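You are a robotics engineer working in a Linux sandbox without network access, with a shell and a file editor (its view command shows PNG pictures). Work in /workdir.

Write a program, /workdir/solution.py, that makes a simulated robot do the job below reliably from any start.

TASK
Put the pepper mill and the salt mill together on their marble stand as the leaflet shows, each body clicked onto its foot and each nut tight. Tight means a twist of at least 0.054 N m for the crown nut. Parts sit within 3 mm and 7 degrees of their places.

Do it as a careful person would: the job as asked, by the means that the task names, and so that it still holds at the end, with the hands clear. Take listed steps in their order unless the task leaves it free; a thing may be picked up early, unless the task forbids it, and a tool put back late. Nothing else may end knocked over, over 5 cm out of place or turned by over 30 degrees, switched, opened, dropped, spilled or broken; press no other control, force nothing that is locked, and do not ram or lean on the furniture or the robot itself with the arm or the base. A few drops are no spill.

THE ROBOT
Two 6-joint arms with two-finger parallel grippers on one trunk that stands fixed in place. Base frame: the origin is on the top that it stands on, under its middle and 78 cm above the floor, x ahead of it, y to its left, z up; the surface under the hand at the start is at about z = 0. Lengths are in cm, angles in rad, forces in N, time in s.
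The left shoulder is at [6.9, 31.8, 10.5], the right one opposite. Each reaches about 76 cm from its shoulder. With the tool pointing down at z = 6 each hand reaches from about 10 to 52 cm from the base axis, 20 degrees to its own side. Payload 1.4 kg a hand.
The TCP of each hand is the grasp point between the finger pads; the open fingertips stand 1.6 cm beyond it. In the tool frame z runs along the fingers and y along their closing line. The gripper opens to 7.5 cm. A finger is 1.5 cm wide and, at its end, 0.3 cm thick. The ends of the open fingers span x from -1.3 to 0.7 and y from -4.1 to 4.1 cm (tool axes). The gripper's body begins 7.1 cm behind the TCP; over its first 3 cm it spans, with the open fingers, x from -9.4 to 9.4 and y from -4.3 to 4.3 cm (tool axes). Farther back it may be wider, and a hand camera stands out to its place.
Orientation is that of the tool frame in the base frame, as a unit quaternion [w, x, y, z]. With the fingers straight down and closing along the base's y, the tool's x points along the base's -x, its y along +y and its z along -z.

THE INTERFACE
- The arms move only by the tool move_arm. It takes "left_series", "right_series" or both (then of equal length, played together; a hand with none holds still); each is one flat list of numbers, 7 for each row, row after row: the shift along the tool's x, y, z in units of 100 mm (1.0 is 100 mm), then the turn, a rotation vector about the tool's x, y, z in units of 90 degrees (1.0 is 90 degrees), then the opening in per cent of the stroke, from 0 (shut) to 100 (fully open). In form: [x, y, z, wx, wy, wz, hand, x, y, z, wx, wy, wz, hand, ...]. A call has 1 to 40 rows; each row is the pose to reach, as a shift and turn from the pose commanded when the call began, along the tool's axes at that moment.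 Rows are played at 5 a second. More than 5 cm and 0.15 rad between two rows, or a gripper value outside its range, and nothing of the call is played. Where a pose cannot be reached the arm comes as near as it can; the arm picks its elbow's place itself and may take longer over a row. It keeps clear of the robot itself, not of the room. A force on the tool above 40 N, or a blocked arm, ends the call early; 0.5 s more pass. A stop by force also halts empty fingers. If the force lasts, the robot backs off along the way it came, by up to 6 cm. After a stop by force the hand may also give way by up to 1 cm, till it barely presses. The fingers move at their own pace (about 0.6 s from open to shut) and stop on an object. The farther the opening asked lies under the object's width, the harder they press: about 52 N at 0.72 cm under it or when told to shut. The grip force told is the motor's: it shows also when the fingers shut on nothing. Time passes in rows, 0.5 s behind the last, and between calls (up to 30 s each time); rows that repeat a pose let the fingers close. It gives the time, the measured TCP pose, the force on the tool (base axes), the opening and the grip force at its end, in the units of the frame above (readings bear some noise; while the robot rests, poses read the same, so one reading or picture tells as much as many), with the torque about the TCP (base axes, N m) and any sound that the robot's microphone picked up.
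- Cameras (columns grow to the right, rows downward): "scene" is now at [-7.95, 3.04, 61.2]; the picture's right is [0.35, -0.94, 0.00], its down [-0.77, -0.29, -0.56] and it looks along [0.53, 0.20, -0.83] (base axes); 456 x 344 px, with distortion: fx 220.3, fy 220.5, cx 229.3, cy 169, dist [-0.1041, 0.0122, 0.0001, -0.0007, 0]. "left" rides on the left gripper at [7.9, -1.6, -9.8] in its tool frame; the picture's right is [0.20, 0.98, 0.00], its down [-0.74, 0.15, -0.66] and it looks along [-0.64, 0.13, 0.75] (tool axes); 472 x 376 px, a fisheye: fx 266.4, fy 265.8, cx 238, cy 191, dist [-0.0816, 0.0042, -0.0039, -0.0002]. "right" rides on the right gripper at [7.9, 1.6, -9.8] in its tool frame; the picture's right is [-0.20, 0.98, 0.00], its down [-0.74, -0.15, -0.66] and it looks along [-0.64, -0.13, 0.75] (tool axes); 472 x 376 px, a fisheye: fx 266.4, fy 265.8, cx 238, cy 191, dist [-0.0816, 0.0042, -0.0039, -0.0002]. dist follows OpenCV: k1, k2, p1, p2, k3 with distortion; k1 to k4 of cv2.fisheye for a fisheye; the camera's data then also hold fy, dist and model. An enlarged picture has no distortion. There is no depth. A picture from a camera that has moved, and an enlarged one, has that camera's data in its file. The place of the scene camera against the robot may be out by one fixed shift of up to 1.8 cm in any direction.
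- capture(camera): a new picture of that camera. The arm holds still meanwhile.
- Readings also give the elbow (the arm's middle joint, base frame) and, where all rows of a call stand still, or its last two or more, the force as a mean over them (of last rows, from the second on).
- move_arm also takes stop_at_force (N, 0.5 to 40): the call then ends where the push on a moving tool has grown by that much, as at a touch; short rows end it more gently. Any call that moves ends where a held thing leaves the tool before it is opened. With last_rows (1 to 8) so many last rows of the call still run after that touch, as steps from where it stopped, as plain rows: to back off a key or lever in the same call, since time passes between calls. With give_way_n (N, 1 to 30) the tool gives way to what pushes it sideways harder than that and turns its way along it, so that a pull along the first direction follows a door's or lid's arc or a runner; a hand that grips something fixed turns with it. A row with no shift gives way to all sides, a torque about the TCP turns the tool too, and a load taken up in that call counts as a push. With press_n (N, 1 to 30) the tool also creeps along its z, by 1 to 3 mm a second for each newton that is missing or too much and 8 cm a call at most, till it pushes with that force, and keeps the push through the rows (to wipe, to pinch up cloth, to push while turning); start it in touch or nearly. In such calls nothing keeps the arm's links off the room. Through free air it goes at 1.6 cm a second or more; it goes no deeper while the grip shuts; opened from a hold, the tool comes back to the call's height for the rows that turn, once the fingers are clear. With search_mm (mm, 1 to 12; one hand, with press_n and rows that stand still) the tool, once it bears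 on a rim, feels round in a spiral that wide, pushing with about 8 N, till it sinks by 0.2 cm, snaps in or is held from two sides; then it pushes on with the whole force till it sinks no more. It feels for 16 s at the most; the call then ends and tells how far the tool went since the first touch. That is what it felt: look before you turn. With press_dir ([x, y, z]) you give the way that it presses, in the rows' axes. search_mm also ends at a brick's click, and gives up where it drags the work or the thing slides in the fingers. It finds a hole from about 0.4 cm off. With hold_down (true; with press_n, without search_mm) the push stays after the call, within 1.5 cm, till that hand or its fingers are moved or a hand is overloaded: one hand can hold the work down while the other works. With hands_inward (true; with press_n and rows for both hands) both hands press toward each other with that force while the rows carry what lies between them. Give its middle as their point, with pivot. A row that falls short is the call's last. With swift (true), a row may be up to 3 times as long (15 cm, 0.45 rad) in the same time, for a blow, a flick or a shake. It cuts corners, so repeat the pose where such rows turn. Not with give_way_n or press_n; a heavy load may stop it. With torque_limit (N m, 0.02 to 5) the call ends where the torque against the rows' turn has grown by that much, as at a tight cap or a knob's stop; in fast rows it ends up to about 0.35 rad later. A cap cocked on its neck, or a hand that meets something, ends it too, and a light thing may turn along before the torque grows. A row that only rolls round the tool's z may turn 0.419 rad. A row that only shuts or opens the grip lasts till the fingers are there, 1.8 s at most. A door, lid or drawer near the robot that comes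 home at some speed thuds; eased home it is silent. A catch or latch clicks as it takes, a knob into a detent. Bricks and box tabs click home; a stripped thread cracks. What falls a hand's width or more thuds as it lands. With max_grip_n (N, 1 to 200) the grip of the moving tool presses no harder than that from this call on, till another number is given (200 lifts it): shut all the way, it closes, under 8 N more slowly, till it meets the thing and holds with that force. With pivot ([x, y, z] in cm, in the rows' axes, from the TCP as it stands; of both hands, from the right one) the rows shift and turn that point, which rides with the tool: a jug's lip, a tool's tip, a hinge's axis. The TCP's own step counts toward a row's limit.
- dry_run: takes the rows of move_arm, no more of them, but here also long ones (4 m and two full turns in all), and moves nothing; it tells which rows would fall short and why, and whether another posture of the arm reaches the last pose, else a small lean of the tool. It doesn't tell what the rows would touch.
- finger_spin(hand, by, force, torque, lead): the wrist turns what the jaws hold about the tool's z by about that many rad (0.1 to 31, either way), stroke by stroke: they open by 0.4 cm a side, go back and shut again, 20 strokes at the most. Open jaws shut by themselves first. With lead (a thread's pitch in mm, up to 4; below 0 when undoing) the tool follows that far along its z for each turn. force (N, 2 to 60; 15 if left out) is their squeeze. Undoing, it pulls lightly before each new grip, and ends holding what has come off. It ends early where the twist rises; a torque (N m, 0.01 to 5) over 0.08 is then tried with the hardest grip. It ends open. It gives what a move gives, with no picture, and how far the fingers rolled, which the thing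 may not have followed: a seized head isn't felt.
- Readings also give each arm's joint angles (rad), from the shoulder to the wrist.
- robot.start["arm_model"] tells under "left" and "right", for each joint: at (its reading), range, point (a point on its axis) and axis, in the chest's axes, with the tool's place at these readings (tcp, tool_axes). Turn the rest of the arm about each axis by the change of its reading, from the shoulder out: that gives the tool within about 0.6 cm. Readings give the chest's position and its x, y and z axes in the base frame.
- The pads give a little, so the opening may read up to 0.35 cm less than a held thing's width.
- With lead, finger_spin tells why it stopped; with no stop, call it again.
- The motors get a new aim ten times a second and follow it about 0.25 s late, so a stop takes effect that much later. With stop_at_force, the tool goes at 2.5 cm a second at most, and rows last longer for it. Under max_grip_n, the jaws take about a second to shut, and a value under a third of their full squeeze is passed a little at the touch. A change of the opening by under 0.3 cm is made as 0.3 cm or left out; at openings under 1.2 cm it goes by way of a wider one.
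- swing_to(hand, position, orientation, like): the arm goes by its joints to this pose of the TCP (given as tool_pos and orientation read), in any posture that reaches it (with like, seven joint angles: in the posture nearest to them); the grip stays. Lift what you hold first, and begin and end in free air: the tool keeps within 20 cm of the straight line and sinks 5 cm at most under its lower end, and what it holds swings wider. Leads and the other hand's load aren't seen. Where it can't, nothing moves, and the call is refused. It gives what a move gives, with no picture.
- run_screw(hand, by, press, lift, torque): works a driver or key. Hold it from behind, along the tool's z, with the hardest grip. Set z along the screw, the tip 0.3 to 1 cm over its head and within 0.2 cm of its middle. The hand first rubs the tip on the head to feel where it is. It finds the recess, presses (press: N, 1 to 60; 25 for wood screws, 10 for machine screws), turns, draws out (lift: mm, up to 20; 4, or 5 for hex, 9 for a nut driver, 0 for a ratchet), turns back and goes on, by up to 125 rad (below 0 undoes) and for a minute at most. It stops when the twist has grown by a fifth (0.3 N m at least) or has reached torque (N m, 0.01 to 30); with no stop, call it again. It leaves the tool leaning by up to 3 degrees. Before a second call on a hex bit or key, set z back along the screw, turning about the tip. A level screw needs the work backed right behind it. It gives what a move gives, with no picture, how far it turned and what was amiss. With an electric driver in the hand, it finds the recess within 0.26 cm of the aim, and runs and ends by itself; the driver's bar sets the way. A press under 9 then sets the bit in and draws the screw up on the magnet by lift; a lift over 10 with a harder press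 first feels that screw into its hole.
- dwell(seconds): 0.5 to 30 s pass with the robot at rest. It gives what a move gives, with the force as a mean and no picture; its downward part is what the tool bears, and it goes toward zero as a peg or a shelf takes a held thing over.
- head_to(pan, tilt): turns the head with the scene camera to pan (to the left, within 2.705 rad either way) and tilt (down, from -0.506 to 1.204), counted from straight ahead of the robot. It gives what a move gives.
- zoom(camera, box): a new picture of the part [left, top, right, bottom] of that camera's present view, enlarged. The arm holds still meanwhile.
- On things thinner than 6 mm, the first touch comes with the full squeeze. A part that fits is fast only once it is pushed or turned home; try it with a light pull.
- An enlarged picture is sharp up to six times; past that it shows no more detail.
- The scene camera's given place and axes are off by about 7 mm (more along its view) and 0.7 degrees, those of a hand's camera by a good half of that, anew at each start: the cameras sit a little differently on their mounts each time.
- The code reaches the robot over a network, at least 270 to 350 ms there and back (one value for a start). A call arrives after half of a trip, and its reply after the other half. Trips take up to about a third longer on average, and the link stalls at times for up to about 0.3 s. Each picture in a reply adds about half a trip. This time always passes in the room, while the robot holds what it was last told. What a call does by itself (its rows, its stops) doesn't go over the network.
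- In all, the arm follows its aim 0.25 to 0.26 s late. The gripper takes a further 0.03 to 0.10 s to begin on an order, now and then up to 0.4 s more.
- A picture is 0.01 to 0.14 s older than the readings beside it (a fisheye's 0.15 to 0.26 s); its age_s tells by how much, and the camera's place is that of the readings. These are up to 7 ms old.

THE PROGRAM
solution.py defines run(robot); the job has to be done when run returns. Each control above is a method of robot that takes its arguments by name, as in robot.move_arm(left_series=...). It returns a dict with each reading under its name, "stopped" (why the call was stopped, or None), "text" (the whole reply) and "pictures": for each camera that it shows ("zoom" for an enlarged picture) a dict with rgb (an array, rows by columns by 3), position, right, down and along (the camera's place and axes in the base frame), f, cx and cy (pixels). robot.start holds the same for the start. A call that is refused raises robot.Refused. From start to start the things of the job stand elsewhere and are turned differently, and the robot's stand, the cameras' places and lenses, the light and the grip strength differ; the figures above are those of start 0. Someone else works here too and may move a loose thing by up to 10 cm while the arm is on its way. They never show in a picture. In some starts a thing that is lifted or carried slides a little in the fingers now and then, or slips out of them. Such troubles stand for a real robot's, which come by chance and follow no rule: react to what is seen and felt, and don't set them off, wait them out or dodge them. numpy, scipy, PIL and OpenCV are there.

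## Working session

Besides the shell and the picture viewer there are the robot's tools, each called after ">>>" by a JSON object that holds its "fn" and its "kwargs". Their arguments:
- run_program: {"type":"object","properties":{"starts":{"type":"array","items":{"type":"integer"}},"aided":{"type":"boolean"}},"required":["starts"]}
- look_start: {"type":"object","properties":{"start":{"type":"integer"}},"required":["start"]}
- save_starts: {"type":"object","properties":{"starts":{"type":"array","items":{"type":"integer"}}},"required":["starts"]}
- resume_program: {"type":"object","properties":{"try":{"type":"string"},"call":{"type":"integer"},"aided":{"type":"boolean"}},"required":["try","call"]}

Start 0 reads:
time_s: 0.0
left_tool_pos: [18.87, 62.98, 12.08]
left_orientation: [0.009, -0.009, 1.0, 0.02]
left_wrist_force: [0.0, 0.1, -0.4]
left_wrist_torque: [0.02, 0.0, 0.0]
left_gripper_width: 7.5
left_grip_force: 0.1
left_joint angles: [-1.087, 0.349, 0.0, 1.428, 1.321, 1.574, -1.07]
left_elbow: [11.11, 39.79, 35.31]
right_tool_pos: [39.81, -29.38, 12.19]
right_orientation: [-0.01, 0.003, 1.0, 0.006]
right_wrist_force: [-1.0, 1.4, -0.3]
right_wrist_torque: [0.0, 0.0, 0.01]
right_gripper_width: 7.5
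right_grip_force: 0.1
right_joint angles: [0.01, 0.452, 0.0, 1.286, 1.424, 1.559, 0.017]
right_elbow: [19.51, -29.89, 34.29]
chest position: [0.01, -0.02, 10.5]
chest axes: [[1.0, 0.0, 0.0], [0.0, 1.0, 0.0], [0.0, 0.0, 1.0]]
head pan, tilt: [0.361, 0.972]
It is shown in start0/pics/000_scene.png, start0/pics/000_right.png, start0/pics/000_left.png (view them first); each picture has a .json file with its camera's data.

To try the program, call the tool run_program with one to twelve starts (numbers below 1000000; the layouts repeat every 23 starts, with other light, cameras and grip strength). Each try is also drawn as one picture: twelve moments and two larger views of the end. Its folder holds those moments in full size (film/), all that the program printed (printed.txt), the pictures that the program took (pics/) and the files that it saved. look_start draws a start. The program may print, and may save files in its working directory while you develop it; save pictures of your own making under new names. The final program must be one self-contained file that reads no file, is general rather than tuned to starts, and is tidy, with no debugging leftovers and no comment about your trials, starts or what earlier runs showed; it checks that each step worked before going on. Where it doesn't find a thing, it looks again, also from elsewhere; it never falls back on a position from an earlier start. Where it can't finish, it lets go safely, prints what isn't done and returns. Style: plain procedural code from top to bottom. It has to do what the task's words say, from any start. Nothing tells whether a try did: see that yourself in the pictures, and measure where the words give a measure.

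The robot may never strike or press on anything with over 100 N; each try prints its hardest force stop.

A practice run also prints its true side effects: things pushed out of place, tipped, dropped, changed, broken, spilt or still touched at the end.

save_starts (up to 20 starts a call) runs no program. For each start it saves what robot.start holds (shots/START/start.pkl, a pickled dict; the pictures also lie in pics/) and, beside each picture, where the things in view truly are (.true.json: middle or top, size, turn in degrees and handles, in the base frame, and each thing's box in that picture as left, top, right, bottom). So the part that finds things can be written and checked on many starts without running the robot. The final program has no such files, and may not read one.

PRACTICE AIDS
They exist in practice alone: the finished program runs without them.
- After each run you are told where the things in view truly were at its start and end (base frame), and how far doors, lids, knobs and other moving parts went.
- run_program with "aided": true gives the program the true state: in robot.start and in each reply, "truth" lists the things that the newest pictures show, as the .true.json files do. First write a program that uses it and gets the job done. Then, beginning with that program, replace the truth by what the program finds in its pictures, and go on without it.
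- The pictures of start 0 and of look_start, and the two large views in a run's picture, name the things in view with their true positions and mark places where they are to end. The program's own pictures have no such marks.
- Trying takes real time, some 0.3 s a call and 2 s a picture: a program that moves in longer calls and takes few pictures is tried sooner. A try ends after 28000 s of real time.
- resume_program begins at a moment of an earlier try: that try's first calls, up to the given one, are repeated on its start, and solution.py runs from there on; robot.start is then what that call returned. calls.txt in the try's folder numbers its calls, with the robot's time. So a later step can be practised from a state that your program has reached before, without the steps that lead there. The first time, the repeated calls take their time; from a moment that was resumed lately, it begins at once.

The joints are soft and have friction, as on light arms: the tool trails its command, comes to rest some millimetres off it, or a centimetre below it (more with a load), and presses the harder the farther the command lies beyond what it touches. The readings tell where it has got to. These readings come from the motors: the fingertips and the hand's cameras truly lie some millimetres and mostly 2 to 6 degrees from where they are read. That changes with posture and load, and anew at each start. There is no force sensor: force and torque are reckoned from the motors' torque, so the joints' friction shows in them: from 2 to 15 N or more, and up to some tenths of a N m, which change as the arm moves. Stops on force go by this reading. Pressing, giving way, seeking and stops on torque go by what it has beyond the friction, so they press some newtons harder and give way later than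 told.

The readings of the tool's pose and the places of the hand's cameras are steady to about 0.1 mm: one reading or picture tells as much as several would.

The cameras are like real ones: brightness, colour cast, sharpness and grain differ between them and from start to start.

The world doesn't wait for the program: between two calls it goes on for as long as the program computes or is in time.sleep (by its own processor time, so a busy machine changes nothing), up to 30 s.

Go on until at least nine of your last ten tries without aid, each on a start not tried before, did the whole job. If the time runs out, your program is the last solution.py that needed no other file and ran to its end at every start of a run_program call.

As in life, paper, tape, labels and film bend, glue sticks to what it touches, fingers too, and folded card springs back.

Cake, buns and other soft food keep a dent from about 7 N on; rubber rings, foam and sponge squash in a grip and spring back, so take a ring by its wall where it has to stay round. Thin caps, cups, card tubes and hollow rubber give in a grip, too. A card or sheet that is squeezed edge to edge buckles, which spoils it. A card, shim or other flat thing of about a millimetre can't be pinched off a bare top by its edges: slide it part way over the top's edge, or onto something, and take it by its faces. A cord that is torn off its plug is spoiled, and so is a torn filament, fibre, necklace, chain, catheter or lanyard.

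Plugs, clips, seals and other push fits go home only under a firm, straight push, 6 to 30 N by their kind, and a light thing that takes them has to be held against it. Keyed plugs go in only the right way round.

```bash
cd /workdir; ls -laR . | head -50; cat start0/pics/*.json; nproc; free -g
```

```text
.:
total 16
drwxr-xr-x  4 agent agent 4096 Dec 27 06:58 .
drwxr-xr-x 22 root  root  4096 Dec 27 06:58 ..
drwxr-xr-x  2 agent agent 4096 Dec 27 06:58 pics
drwxr-xr-x  3 agent agent 4096 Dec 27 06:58 start0

./pics:
total 8
drwxr-xr-x 2 agent agent 4096 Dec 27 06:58 .
drwxr-xr-x 4 agent agent 4096 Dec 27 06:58 ..

./start0:
total 12
drwxr-xr-x 3 agent agent 4096 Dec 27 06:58 .
drwxr-xr-x 4 agent agent 4096 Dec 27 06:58 ..
drwxr-xr-x 2 agent agent 4096 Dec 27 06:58 pics

./start0/pics:
total 788
drwxr-xr-x 2 agent agent   4096 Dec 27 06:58 .
drwxr-xr-x 3 agent agent   4096 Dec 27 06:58 ..
-rw-r--r-- 1 agent agent    273 Jan  1  1970 000_left.json
-rw-r--r-- 1 agent agent 230312 Jan  1  1970 000_left.png
-rw-r--r-- 1 agent agent    273 Jan  1  1970 000_right.json
-rw-r--r-- 1 agent agent 283484 Jan  1  1970 000_right.png
-rw-r--r-- 1 agent agent    271 Jan  1  1970 000_scene.json
-rw-r--r-- 1 agent agent 264263 Jan  1  1970 000_scene.png
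{"position": [10.84, 60.83, 21.72], "right": [-0.2209, 0.9747, 0.0359], "down": [0.7233, 0.1391, 0.6763], "along": [0.6542, 0.1753, -0.7358], "f": 266.4, "cx": 238.0, "cy": 191.0, "fy": 265.8, "dist": [-0.0816, 0.0042, -0.0039, -0.0002], "model": "fisheye", "age_s": 0.196}{"position": [32.15, -27.86, 22.12], "right": [0.21, 0.9777, 0.0096], "down": [0.7497, -0.1673, 0.6403], "along": [0.6276, -0.1272, -0.7681], "f": 266.4, "cx": 238.0, "cy": 191.0, "fy": 265.8, "dist": [-0.0816, 0.0042, -0.0039, -0.0002], "model": "fisheye", "age_s": 0.216}{"position": [-7.95, 3.04, 61.2], "right": [0.3529, -0.9356, 0.0], "down": [-0.7733, -0.2917, -0.563], "along": [0.5267, 0.1987, -0.8265], "f": 220.3, "cx": 229.3, "cy": 169.0, "fy": 220.5, "dist": [-0.1041, 0.0122, 0.0001, -0.0007, 0], "model": "radial", "age_s": 0.086}2
               total        used        free      shared  buff/cache   available
Mem:               3           0           3           0           0           3
Swap:              0           0           0
```

View /workdir/start0/pics/000_scene.png

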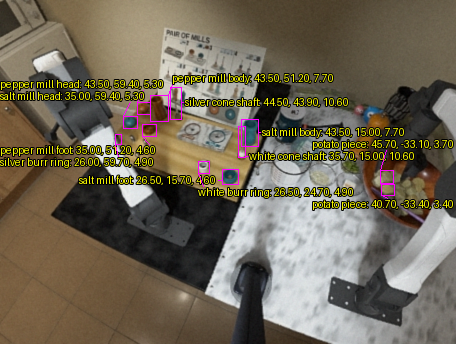

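View /workdir/start0/pics/000_right.png

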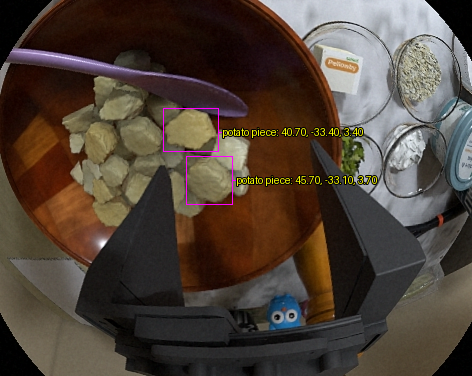

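View /workdir/start0/pics/000_left.png

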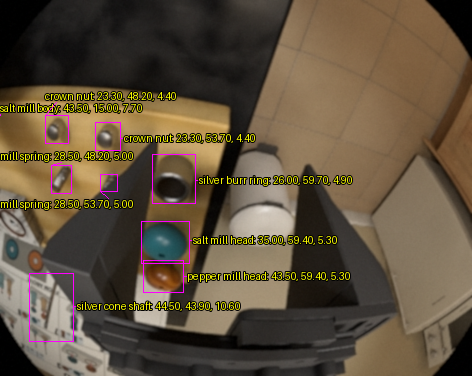

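>>> {"fn": "save_starts", "kwargs": {"starts": [0,1,2,3,4,5,6,7,8,9,10,11,12,13,14,15,16,17,18,19]}}

```text
shots/0: start.pkl, pics/000_scene.true.json, pics/000_right.true.json, pics/000_left.true.json
start 1: the simulator could not run this start; take another
shots/2: start.pkl, pics/000_scene.true.json, pics/000_right.true.json, pics/000_left.true.json
shots/3: start.pkl, pics/000_scene.true.json, pics/000_right.true.json, pics/000_left.true.json
shots/4: start.pkl, pics/000_scene.true.json, pics/000_right.true.json, pics/000_left.true.json
start 5: the simulator could not run this start; take another
shots/6: start.pkl, pics/000_scene.true.json, pics/000_right.true.json, pics/000_left.true.json
start 7: the simulator could not run this start; take another
shots/8: start.pkl, pics/000_scene.true.json, pics/000_right.true.json, pics/000_left.true.json
start 9: the simulator could not run this start; take another
shots/10: start.pkl, pics/000_scene.true.json, pics/000_right.true.json, pics/000_left.true.json
shots/11: start.pkl, pics/000_scene.true.json, pics/000_right.true.json, pics/000_left.true.json
shots/12: start.pkl, pics/000_scene.true.json, pics/000_right.true.json, pics/000_left.true.json
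shots/13: start.pkl, pics/000_scene.true.json, pics/000_right.true.json, pics/000_left.true.json
start 14: the simulator could not run this start; take another
shots/15: start.pkl, pics/000_scene.true.json, pics/000_right.true.json, pics/000_left.true.json
shots/16: start.pkl, pics/000_scene.true.json, pics/000_right.true.json, pics/000_left.true.json
start 17: the simulator could not run this start; take another
start 18: the simulator could not run this start; take another
shots/19: start.pkl, pics/000_scene.true.json, pics/000_right.true.json, pics/000_left.true.json
```

>>> {"fn": "look_start", "kwargs": {"start": 1}}

```text
start 1: the simulator could not run this start; take another
```

```bash
cd /workdir; ls -R shots/0; for c in scene left right; do echo $c; cat shots/0/pics/000_$c.true.json; echo; done; python3 -c "
import pickle
s=pickle.load(open('shots/0/start.pkl','rb'))
for k,v in s.items():
    if k=='pictures':
        for c,p in v.items(): print(c,{a:(b if a!='rgb' else b.shape) for a,b in p.items()})
    else: print(k,repr(v))
"; python3 -c "import cv2,scipy,numpy;print(cv2.__version__,scipy.__version__,numpy.__version__)"; pip list 2>/dev/null
```

```text
shots/0:
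pics
start.pkl

shots/0/pics:
000_left.json
000_left.png
000_left.true.json
000_right.json
000_right.png
000_right.true.json
000_scene.json
000_scene.png
000_scene.true.json
scene
{"time_s": 0.0, "things": [{"name": "pepper mill foot", "centre": [35.0, 51.2, 4.6], "size": [5.0, 5.0, 1.9], "yaw": -90.0, "tilt": 0, "foot_top_z": [3.6, 5.5], "box": [142, 124, 156, 136]}, {"name": "silver cone shaft", "centre": [44.5, 43.9, 10.6], "size": [2.2, 2.2, 14.0], "yaw": -91.0, "tilt": 0, "foot_top_z": [3.7, 17.6], "box": [170, 87, 181, 119]}, {"name": "silver burr ring", "centre": [26.0, 59.7, 4.9], "size": [3.2, 3.2, 2.6], "yaw": -90.0, "tilt": 0, "foot_top_z": [3.6, 6.2], "box": [115, 134, 121, 144]}, {"name": "mill spring", "centre": [28.5, 53.7, 5.0], "size": [1.2, 1.2, 2.8], "yaw": -90.0, "tilt": 0, "foot_top_z": [3.6, 6.4]}, {"name": "pepper mill head", "centre": [43.5, 59.4, 5.3], "size": [5.1, 5.1, 3.3], "yaw": -90.0, "tilt": 0, "foot_top_z": [3.6, 6.9], "box": [137, 102, 150, 114]}, {"name": "salt mill foot", "centre": [26.5, 15.7, 4.6], "size": [5.0, 5.0, 1.9], "yaw": -90.0, "tilt": 0, "foot_top_z": [3.6, 5.5], "box": [222, 169, 238, 184]}, {"name": "white cone shaft", "centre": [35.7, 15.0, 10.6], "size": [2.2, 2.2, 14.0], "yaw": -90.0, "tilt": 0, "foot_top_z": [3.7, 17.6], "box": [238, 126, 245, 157]}, {"name": "white burr ring", "centre": [26.5, 24.7, 4.9], "size": [3.2, 3.2, 2.6], "yaw": -90.0, "tilt": 0, "foot_top_z": [3.6, 6.2], "box": [198, 161, 209, 173]}, {"name": "mill spring", "centre": [28.5, 48.2, 5.0], "size": [1.2, 1.2, 2.8], "yaw": -90.0, "tilt": 0, "foot_top_z": [3.6, 6.4]}, {"name": "salt mill head", "centre": [35.0, 59.4, 5.3], "size": [5.1, 5.1, 3.3], "yaw": -90.0, "tilt": 0, "foot_top_z": [3.6, 6.9], "box": [123, 116, 137, 128]}, {"name": "pepper mill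 body", "centre": [43.5, 51.2, 7.7], "size": [5.0, 5.0, 8.2], "yaw": -90.0, "tilt": 0, "foot_top_z": [3.6, 11.8], "box": [150, 95, 168, 121]}, {"name": "crown nut", "centre": [23.3, 53.7, 4.4], "size": [1.7, 1.7, 1.6], "yaw": -90.0, "tilt": 0, "foot_top_z": [3.6, 5.2]}, {"name": "salt mill body", "centre": [43.5, 15.0, 7.7], "size": [5.0, 5.0, 8.2], "yaw": -90.0, "tilt": 0, "foot_top_z": [3.6, 11.8], "box": [241, 119, 258, 146]}, {"name": "crown nut", "centre": [23.3, 48.2, 4.4], "size": [1.7, 1.7, 1.6], "yaw": -90.0, "tilt": 0, "foot_top_z": [3.6, 5.2]}, {"name": "potato piece", "centre": [40.7, -33.4, 3.4], "size": [3.6, 3.3, 2.6], "yaw": -87.0, "tilt": 8, "foot_top_z": [1.9, 5.0], "box": [381, 184, 394, 195]}, {"name": "potato piece", "centre": [45.7, -33.1, 3.7], "size": [3.5, 4.1, 2.5], "yaw": -82.0, "tilt": 6, "foot_top_z": [2.2, 5.2], "box": [380, 170, 393, 183]}]}
left
{"time_s": 0.0, "things": [{"name": "pepper mill foot", "centre": [35.0, 51.2, 4.6], "size": [5.0, 5.0, 1.9], "yaw": -90.0, "tilt": 0, "foot_top_z": [3.6, 5.5]}, {"name": "silver cone shaft", "centre": [44.5, 43.9, 10.6], "size": [2.2, 2.2, 14.0], "yaw": -91.0, "tilt": 0, "foot_top_z": [3.7, 17.6], "box": [29, 273, 73, 341]}, {"name": "silver burr ring", "centre": [26.0, 59.7, 4.9], "size": [3.2, 3.2, 2.6], "yaw": -90.0, "tilt": 0, "foot_top_z": [3.6, 6.2], "box": [152, 154, 195, 203]}, {"name": "mill spring", "centre": [28.5, 53.7, 5.0], "size": [1.2, 1.2, 2.8], "yaw": -90.0, "tilt": 0, "foot_top_z": [3.6, 6.4], "box": [100, 174, 117, 191]}, {"name": "pepper mill head", "centre": [43.5, 59.4, 5.3], "size": [5.1, 5.1, 3.3], "yaw": -90.0, "tilt": 0, "foot_top_z": [3.6, 6.9], "box": [143, 260, 183, 292]}, {"name": "salt mill foot", "centre": [26.5, 15.7, 4.6], "size": [5.0, 5.0, 1.9], "yaw": -90.0, "tilt":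 0, "foot_top_z": [3.6, 5.5]}, {"name": "white cone shaft", "centre": [35.7, 15.0, 10.6], "size": [2.2, 2.2, 14.0], "yaw": -90.0, "tilt": 0, "foot_top_z": [3.7, 17.6]}, {"name": "white burr ring", "centre": [26.5, 24.7, 4.9], "size": [3.2, 3.2, 2.6], "yaw": -90.0, "tilt": 0, "foot_top_z": [3.6, 6.2]}, {"name": "mill spring", "centre": [28.5, 48.2, 5.0], "size": [1.2, 1.2, 2.8], "yaw": -90.0, "tilt": 0, "foot_top_z": [3.6, 6.4], "box": [51, 165, 71, 193]}, {"name": "salt mill head", "centre": [35.0, 59.4, 5.3], "size": [5.1, 5.1, 3.3], "yaw": -90.0, "tilt": 0, "foot_top_z": [3.6, 6.9], "box": [141, 221, 189, 263]}, {"name": "pepper mill body", "centre": [43.5, 51.2, 7.7], "size": [5.0, 5.0, 8.2], "yaw": -90.0, "tilt": 0, "foot_top_z": [3.6, 11.8]}, {"name": "crown nut", "centre": [23.3, 53.7, 4.4], "size": [1.7, 1.7, 1.6], "yaw": -90.0, "tilt": 0, "foot_top_z": [3.6, 5.2], "box": [95, 122, 120, 150]}, {"name": "salt mill body", "centre": [43.5, 15.0, 7.7], "size": [5.0, 5.0, 8.2], "yaw": -90.0, "tilt": 0, "foot_top_z": [3.6, 11.8], "box": [-32, 196, -22, 228]}, {"name": "crown nut", "centre": [23.3, 48.2, 4.4], "size": [1.7, 1.7, 1.6], "yaw": -90.0, "tilt": 0, "foot_top_z": [3.6, 5.2], "box": [45, 115, 68, 143]}, {"name": "potato piece", "centre": [40.7, -33.4, 3.4], "size": [3.6, 3.3, 2.6], "yaw": -87.0, "tilt": 8, "foot_top_z": [1.9, 5.0]}, {"name": "potato piece", "centre": [45.7, -33.1, 3.7], "size": [3.5, 4.1, 2.5], "yaw": -82.0, "tilt": 6, "foot_top_z": [2.2, 5.2]}]}
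right
{"time_s": 0.0, "things": [{"name": "pepper mill foot", "centre": [35.0, 51.2, 4.6], "size": [5.0, 5.0, 1.9], "yaw": -90.0, "tilt": 0, "foot_top_z": [3.6, 5.5]}, {"name": "silver cone shaft", "centre": [44.5, 43.9, 10.6], "size": [2.2, 2.2, 14.0], "yaw": -91.0, "tilt": 0, "foot_top_z": [3.7, 17.6]}, {"name": "silver burr ring", "centre": [26.0, 59.7, 4.9], "size": [3.2, 3.2, 2.6], "yaw": -90.0, "tilt": 0, "foot_top_z": [3.6, 6.2]}, {"name": "mill spring", "centre": [28.5, 53.7, 5.0], "size": [1.2, 1.2, 2.8], "yaw": -90.0, "tilt": 0, "foot_top_z": [3.6, 6.4]}, {"name": "pepper mill head", "centre": [43.5, 59.4, 5.3], "size": [5.1, 5.1, 3.3], "yaw": -90.0, "tilt": 0, "foot_top_z": [3.6, 6.9]}, {"name": "salt mill foot", "centre": [26.5, 15.7, 4.6], "size": [5.0, 5.0, 1.9], "yaw": -90.0, "tilt": 0, "foot_top_z": [3.6, 5.5]}, {"name": "white cone shaft", "centre": [35.7, 15.0, 10.6], "size": [2.2, 2.2, 14.0], "yaw": -90.0, "tilt": 0, "foot_top_z": [3.7, 17.6]}, {"name": "white burr ring", "centre": [26.5, 24.7, 4.9], "size": [3.2, 3.2, 2.6], "yaw": -90.0, "tilt": 0, "foot_top_z": [3.6, 6.2]}, {"name": "mill spring", "centre": [28.5, 48.2, 5.0], "size": [1.2, 1.2, 2.8], "yaw": -90.0, "tilt": 0, "foot_top_z": [3.6, 6.4]}, {"name": "salt mill head", "centre": [35.0, 59.4, 5.3], "size": [5.1, 5.1, 3.3], "yaw": -90.0, "tilt": 0, "foot_top_z": [3.6, 6.9]}, {"name": "pepper mill body", "centre": [43.5, 51.2, 7.7], "size": [5.0, 5.0, 8.2], "yaw": -90.0, "tilt": 0, "foot_top_z": [3.6, 11.8]}, {"name": "crown nut", "centre": [23.3, 53.7, 4.4], "size": [1.7, 1.7, 1.6], "yaw": -90.0, "tilt": 0, "foot_top_z": [3.6, 5.2]}, {"name": "salt mill body", "centre": [43.5, 15.0, 7.7], "size": [5.0, 5.0, 8.2], "yaw": -90.0, "tilt": 0, "foot_top_z": [3.6, 11.8]}, {"name": "crown nut", "centre":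 [23.3, 48.2, 4.4], "size": [1.7, 1.7, 1.6], "yaw": -90.0, "tilt": 0, "foot_top_z": [3.6, 5.2]}, {"name": "potato piece", "centre": [40.7, -33.4, 3.4], "size": [3.6, 3.3, 2.6], "yaw": -87.0, "tilt": 8, "foot_top_z": [1.9, 5.0], "box": [163, 108, 218, 151]}, {"name": "potato piece", "centre": [45.7, -33.1, 3.7], "size": [3.5, 4.1, 2.5], "yaw": -82.0, "tilt": 6, "foot_top_z": [2.2, 5.2], "box": [186, 156, 232, 204]}]}
stopped None
text 'time_s: 0.0\nleft_tool_pos: [18.87, 62.98, 12.08]\nleft_orientation: [0.009, -0.009, 1.0, 0.02]\nleft_wrist_force: [0.0, 0.1, -0.4]\nleft_wrist_torque: [0.02, 0.0, 0.0]\nleft_gripper_width: 7.5\nleft_grip_force: 0.1\nleft_joint angles: [-1.087, 0.349, 0.0, 1.428, 1.321, 1.574, -1.07]\nleft_elbow: [11.11, 39.79, 35.31]\nright_tool_pos: [39.81, -29.38, 12.19]\nright_orientation: [-0.01, 0.003, 1.0, 0.006]\nright_wrist_force: [-1.0, 1.4, -0.3]\nright_wrist_torque: [0.0, 0.0, 0.01]\nright_gripper_width: 7.5\nright_grip_force: 0.1\nright_joint angles: [0.01, 0.452, 0.0, 1.286, 1.424, 1.559, 0.017]\nright_elbow: [19.51, -29.89, 34.29]\nchest position: [0.01, -0.02, 10.5]\nchest axes: [[1.0, 0.0, 0.0], [0.0, 1.0, 0.0], [0.0, 0.0, 1.0]]\nhead pan, tilt: [0.361, 0.972]'
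time_s 0.0
left_tool_pos [18.87, 62.98, 12.08]
left_orientation [0.009, -0.009, 1.0, 0.02]
left_wrist_force [0.0, 0.1, -0.4]
left_wrist_torque [0.02, 0.0, 0.0]
left_gripper_width 7.5
left_grip_force 0.1
left_joint angles [-1.087, 0.349, 0.0, 1.428, 1.321, 1.574, -1.07]
left_elbow [11.11, 39.79, 35.31]
right_tool_pos [39.81, -29.38, 12.19]
right_orientation [-0.01, 0.003, 1.0, 0.006]
right_wrist_force [-1.0, 1.4, -0.3]
right_wrist_torque [0.0, 0.0, 0.01]
right_gripper_width 7.5
right_grip_force 0.1
right_joint angles [0.01, 0.452, 0.0, 1.286, 1.424, 1.559, 0.017]
right_elbow [19.51, -29.89, 34.29]
chest position [0.01, -0.02, 10.5]
chest axes [[1.0, 0.0, 0.0], [0.0, 1.0, 0.0], [0.0, 0.0, 1.0]]
head pan, tilt [0.361, 0.972]
scene {'position': array([-7.95,  3.04, 61.2 ]), 'right': array([ 0.3529, -0.9356,  0.    ]), 'down': array([-0.7733, -0.2917, -0.563 ]), 'along': array([ 0.5267,  0.1987, -0.8265]), 'f': 220.3, 'cx': 229.3, 'cy': 169.0, 'fy': 220.5, 'dist': array([-1.041e-01,  1.220e-02,  1.000e-04, -7.000e-04,  0.000e+00]), 'model': 'radial', 'age_s': 0.086, 'rgb': (344, 456, 3)}
right {'position': array([ 32.15, -27.86,  22.12]), 'right': array([0.21  , 0.9777, 0.0096]), 'down': array([ 0.7497, -0.1673,  0.6403]), 'along': array([ 0.6276, -0.1272, -0.7681]), 'f': 266.4, 'cx': 238.0, 'cy': 191.0, 'fy': 265.8, 'dist': array([-0.0816,  0.0042, -0.0039, -0.0002]), 'model': 'fisheye', 'age_s': 0.216, 'rgb': (376, 472, 3)}
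left {'position': array([10.84, 60.83, 21.72]), 'right': array([-0.2209,  0.9747,  0.0359]), 'down': array([0.7233, 0.1391, 0.6763]), 'along': array([ 0.6542,  0.1753, -0.7358]), 'f': 266.4, 'cx': 238.0, 'cy': 191.0, 'fy': 265.8, 'dist': array([-0.0816,  0.0042, -0.0039, -0.0002]), 'model': 'fisheye', 'age_s': 0.196, 'rgb': (376, 472, 3)}
arm_model {'left': {'at': [-1.08786, 0.34976, 0.0, 1.42733, 1.32139, 1.57376, -1.06954], 'range': [[-2.58309, 3.01942], [-1.53589, 2.05949], [0.0, 0.0], [0.03491, 3.05433], [-1.53589, 1.53589], [0.03491, 3.10669], [-2.05949, 2.05949]], 'point': [[6.0, 30.0, -4.09], [6.93, 31.77, 0.0], [6.93, 31.77, 0.0], [11.13, 39.78, 24.81], [22.84, 62.11, 25.66], [24.82, 65.89, 18.44], [23.05, 62.53, 14.74]], 'axis': [[0.0, 0.0, -1.0], [-0.8856, 0.4644, 0.0], [0.0, 0.0, 0.0], [-0.8856, 0.4644, 0.0], [-0.8856, 0.4644, 0.0], [0.4639, 0.8848, 0.0433], [-0.0174, -0.0397, 0.9991]], 'slides': [False, False, False, False, False, False, False], 'tcp': [18.88, 62.97, 1.58], 'tool_axes': [[-0.9997, -0.0181, -0.0182], [-0.0188, 0.999, 0.0394], [0.0174, 0.0397, -0.9991]]}, 'right': {'at': [0.01012, 0.45169, 0.0, 1.28561, 1.42419, 1.55788, 0.0171], 'range': [[-2.58309, 3.01942], [-1.53589, 2.05949], [0.0, 0.0], [0.03491, 3.05433], [-1.53589, 1.53589], [0.03491, 3.10669], [-2.05949, 2.05949]], 'point': [[6.0, -30.0, -4.09], [8.0, -29.98, 0.0], [8.0, -29.98, 0.0], [19.52, -29.86, 23.76], [44.68, -29.6, 25.61], [48.48, -29.57, 18.14], [44.46, -29.56, 14.69]], 'axis': [[0.0, 0.0, 1.0], [-0.0102, 0.9999, 0.0], [0.0, 0.0, 0.0], [-0.0102, 0.9999, 0.0], [-0.0102, 0.9999, 0.0], [-0.9998, -0.0102, 0.0199], [-0.02, 0.0126, -0.9997]], 'slides': [False, False, False, False, False, False, False], 'tcp': [39.8, -29.37, 1.68], 'tool_axes': [[-0.9998, 0.0069, 0.0201], [0.0071, 0.9999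, 0.0125], [-0.02, 0.0126, -0.9997]]}}
4.12.0 1.16.1 2.3.5
```

>>> {"fn": "save_starts", "kwargs": {"starts": [20,21,22,23,24,25,26,27,28,29,30,31,32,33,34,35,36,37,38,39]}}

```text
shots/20: start.pkl, pics/000_scene.true.json, pics/000_right.true.json, pics/000_left.true.json
shots/21: start.pkl, pics/000_scene.true.json, pics/000_right.true.json, pics/000_left.true.json
start 22: the simulator could not run this start; take another
shots/23: start.pkl, pics/000_scene.true.json, pics/000_right.true.json, pics/000_left.true.json
start 24: the simulator could not run this start; take another
shots/25: start.pkl, pics/000_scene.true.json, pics/000_right.true.json, pics/000_left.true.json
shots/26: start.pkl, pics/000_scene.true.json, pics/000_right.true.json, pics/000_left.true.json
shots/27: start.pkl, pics/000_scene.true.json, pics/000_right.true.json, pics/000_left.true.json
shots/28: start.pkl, pics/000_scene.true.json, pics/000_right.true.json, pics/000_left.true.json
start 29: the simulator could not run this start; take another
shots/30: start.pkl, pics/000_scene.true.json, pics/000_right.true.json, pics/000_left.true.json
shots/31: start.pkl, pics/000_scene.true.json, pics/000_right.true.json, pics/000_left.true.json
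shots/32: start.pkl, pics/000_scene.true.json, pics/000_right.true.json, pics/000_left.true.json
start 33: the simulator could not run this start; take another
shots/34: start.pkl, pics/000_scene.true.json, pics/000_right.true.json, pics/000_left.true.json
start 35: the simulator could not run this start; take another
shots/36: start.pkl, pics/000_scene.true.json, pics/000_right.true.json, pics/000_left.true.json
start 37: the simulator could not run this start; take another
start 38: the simulator could not run this start; take another
shots/39: start.pkl, pics/000_scene.true.json, pics/000_right.true.json, pics/000_left.true.json
```

```bash
cd /workdir; mkdir -p dev; cat > dev/mont.py <<'E'
import pickle,glob,cv2,numpy as np,os,json
ss=sorted(int(x) for x in os.listdir('shots'))
ims=[]
for s in ss:
    d=pickle.load(open(f'shots/{s}/start.pkl','rb'))
    im=d['pictures']['scene']['rgb'][:,:,::-1].copy()
    cv2.putText(im,str(s),(5,25),0,0.8,(0,255,255),2)
    ims.append(im)
    t=json.load(open(f'shots/{s}/pics/000_scene.true.json'))['things']
    print(s,d['left_tool_pos'],d['right_tool_pos'],d['head pan, tilt'],d['pictures']['scene']['position'], d['chest position'],d['arm_model']['left']['point'][0],d['arm_model']['right']['point'][0])
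    print('   ',[(x['name'],x['centre'],x['yaw']) for x in t if 'potato' not in x['name']])
for k in range(0,len(ims),12):
    g=ims[k:k+12]
    while len(g)%4: g.append(np.zeros_like(ims[0]))
    cv2.imwrite(f'dev/m{k//12}.png',np.vstack([np.hstack(g[i:i+4]) for i in range(0,len(g),4)]))
E
python3 dev/mont.py
```

```text
0 [18.87, 62.98, 12.08] [39.81, -29.38, 12.19] [0.361, 0.972] [-7.95  3.04 61.2 ] [0.01, -0.02, 10.5] [6.0, 30.0, -4.09] [6.0, -30.0, -4.09]
    [('pepper mill foot', [35.0, 51.2, 4.6], -90.0), ('silver cone shaft', [44.5, 43.9, 10.6], -91.0), ('silver burr ring', [26.0, 59.7, 4.9], -90.0), ('mill spring', [28.5, 53.7, 5.0], -90.0), ('pepper mill head', [43.5, 59.4, 5.3], -90.0), ('salt mill foot', [26.5, 15.7, 4.6], -90.0), ('white cone shaft', [35.7, 15.0, 10.6], -90.0), ('white burr ring', [26.5, 24.7, 4.9], -90.0), ('mill spring', [28.5, 48.2, 5.0], -90.0), ('salt mill head', [35.0, 59.4, 5.3], -90.0), ('pepper mill body', [43.5, 51.2, 7.7], -90.0), ('crown nut', [23.3, 53.7, 4.4], -90.0), ('salt mill body', [43.5, 15.0, 7.7], -90.0), ('crown nut', [23.3, 48.2, 4.4], -90.0)]
2 [39.77, 29.34, 11.32] [39.84, -29.32, 12.18] [0.457, 0.86] [-7.5   4.18 62.22] [-0.01, -0.0, 10.5] [6.0, 30.0, -4.09] [6.0, -30.0, -4.09]
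    [('pepper mill foot', [30.0, 56.2, 4.6], -90.0), ('silver cone shaft', [39.5, 48.8, 10.6], -90.0), ('silver burr ring', [21.0, 64.7, 4.9], -90.0), ('mill spring', [23.5, 58.7, 5.0], -90.0), ('pepper mill head', [38.5, 64.4, 5.3], -90.0), ('salt mill foot', [21.5, 20.7, 4.6], -90.0), ('white cone shaft', [30.7, 20.0, 10.6], -90.0), ('white burr ring', [21.5, 29.7, 4.9], -90.0), ('salt mill head', [30.0, 64.4, 5.3], -90.0), ('pepper mill body', [38.5, 56.2, 7.7], -90.0), ('salt mill body', [38.5, 20.0, 7.7], -90.0), ('crown nut', [18.3, 53.2, 4.4], -90.0), ('wooden bowl', [36.8, -32.9, 4.2], -90.0)]
3 [18.85, 63.04, 11.95] [39.73, -29.36, 12.13] [0.602, 0.848] [-8.12  5.41 62.35] [-0.0, -0.01, 10.49] [6.0, 30.0, -4.09] [6.0, -30.0, -4.09]
    [('pepper mill foot', [35.0, 51.2, 4.6], -90.0), ('silver cone shaft', [44.5, 43.8, 10.6], -90.0), ('silver burr ring', [26.0, 59.7, 4.9], -90.0), ('mill spring', [28.5, 53.7, 5.0], -90.0), ('pepper mill head', [43.5, 59.4, 5.3], -90.0), ('salt mill foot', [26.5, 15.7, 4.6], -90.0), ('white cone shaft', [35.7, 15.0, 10.6], -90.0), ('white burr ring', [26.5, 24.7, 4.9], -90.0), ('mill spring', [28.5, 48.2, 5.0], -90.0), ('salt mill head', [35.0, 59.4, 5.3], -90.0), ('pepper mill body', [43.5, 51.2, 7.7], -90.0), ('crown nut', [23.3, 53.7, 4.4], -90.0), ('salt mill body', [43.5, 15.0, 7.7], -90.0), ('crown nut', [23.3, 48.2, 4.4], -90.0)]
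4 [18.83, 62.74, 11.33] [39.89, -29.38, 12.19] [0.607, 0.752] [-7.62  5.81 63.3 ] [-0.0, 0.01, 10.5] [6.0, 30.0, -4.09] [6.0, -30.0, -4.09]
    [('pepper mill foot', [35.0, 51.2, 4.6], -90.0), ('silver cone shaft', [44.5, 43.7, 10.6], -89.0), ('silver burr ring', [26.0, 59.7, 4.9], -90.0), ('mill spring', [28.5, 53.7, 5.0], -90.0), ('pepper mill head', [43.5, 59.4, 5.3], -90.0), ('salt mill foot', [26.5, 15.7, 4.6], -90.0), ('white cone shaft', [35.7, 15.0, 10.6], -90.0), ('white burr ring', [26.5, 24.7, 4.9], -90.0), ('mill spring', [28.5, 48.2, 5.0], -90.0), ('salt mill head', [35.0, 59.4, 5.3], -90.0), ('pepper mill body', [43.5, 51.2, 7.7], -90.0), ('crown nut', [23.3, 53.7, 4.4], -90.0), ('salt mill body', [43.5, 15.0, 7.7], -90.0), ('crown nut', [23.3, 48.2, 4.4], -90.0)]
6 [18.79, 62.96, 12.02] [39.86, -29.45, 12.14] [0.569, 0.935] [-8.49  4.8  61.54] [-0.01, -0.01, 10.49] [6.0, 30.0, -4.09] [6.0, -30.0, -4.09]Traceback (most recent call last):
  File "/workdir/dev/mont.py", line 11, in <module>
    print('   ',[(x['name'],x['centre'],x['yaw']) for x in t if 'potato' not in x['name']])
                                        ~^^^^^^^
KeyError: 'yaw'
```

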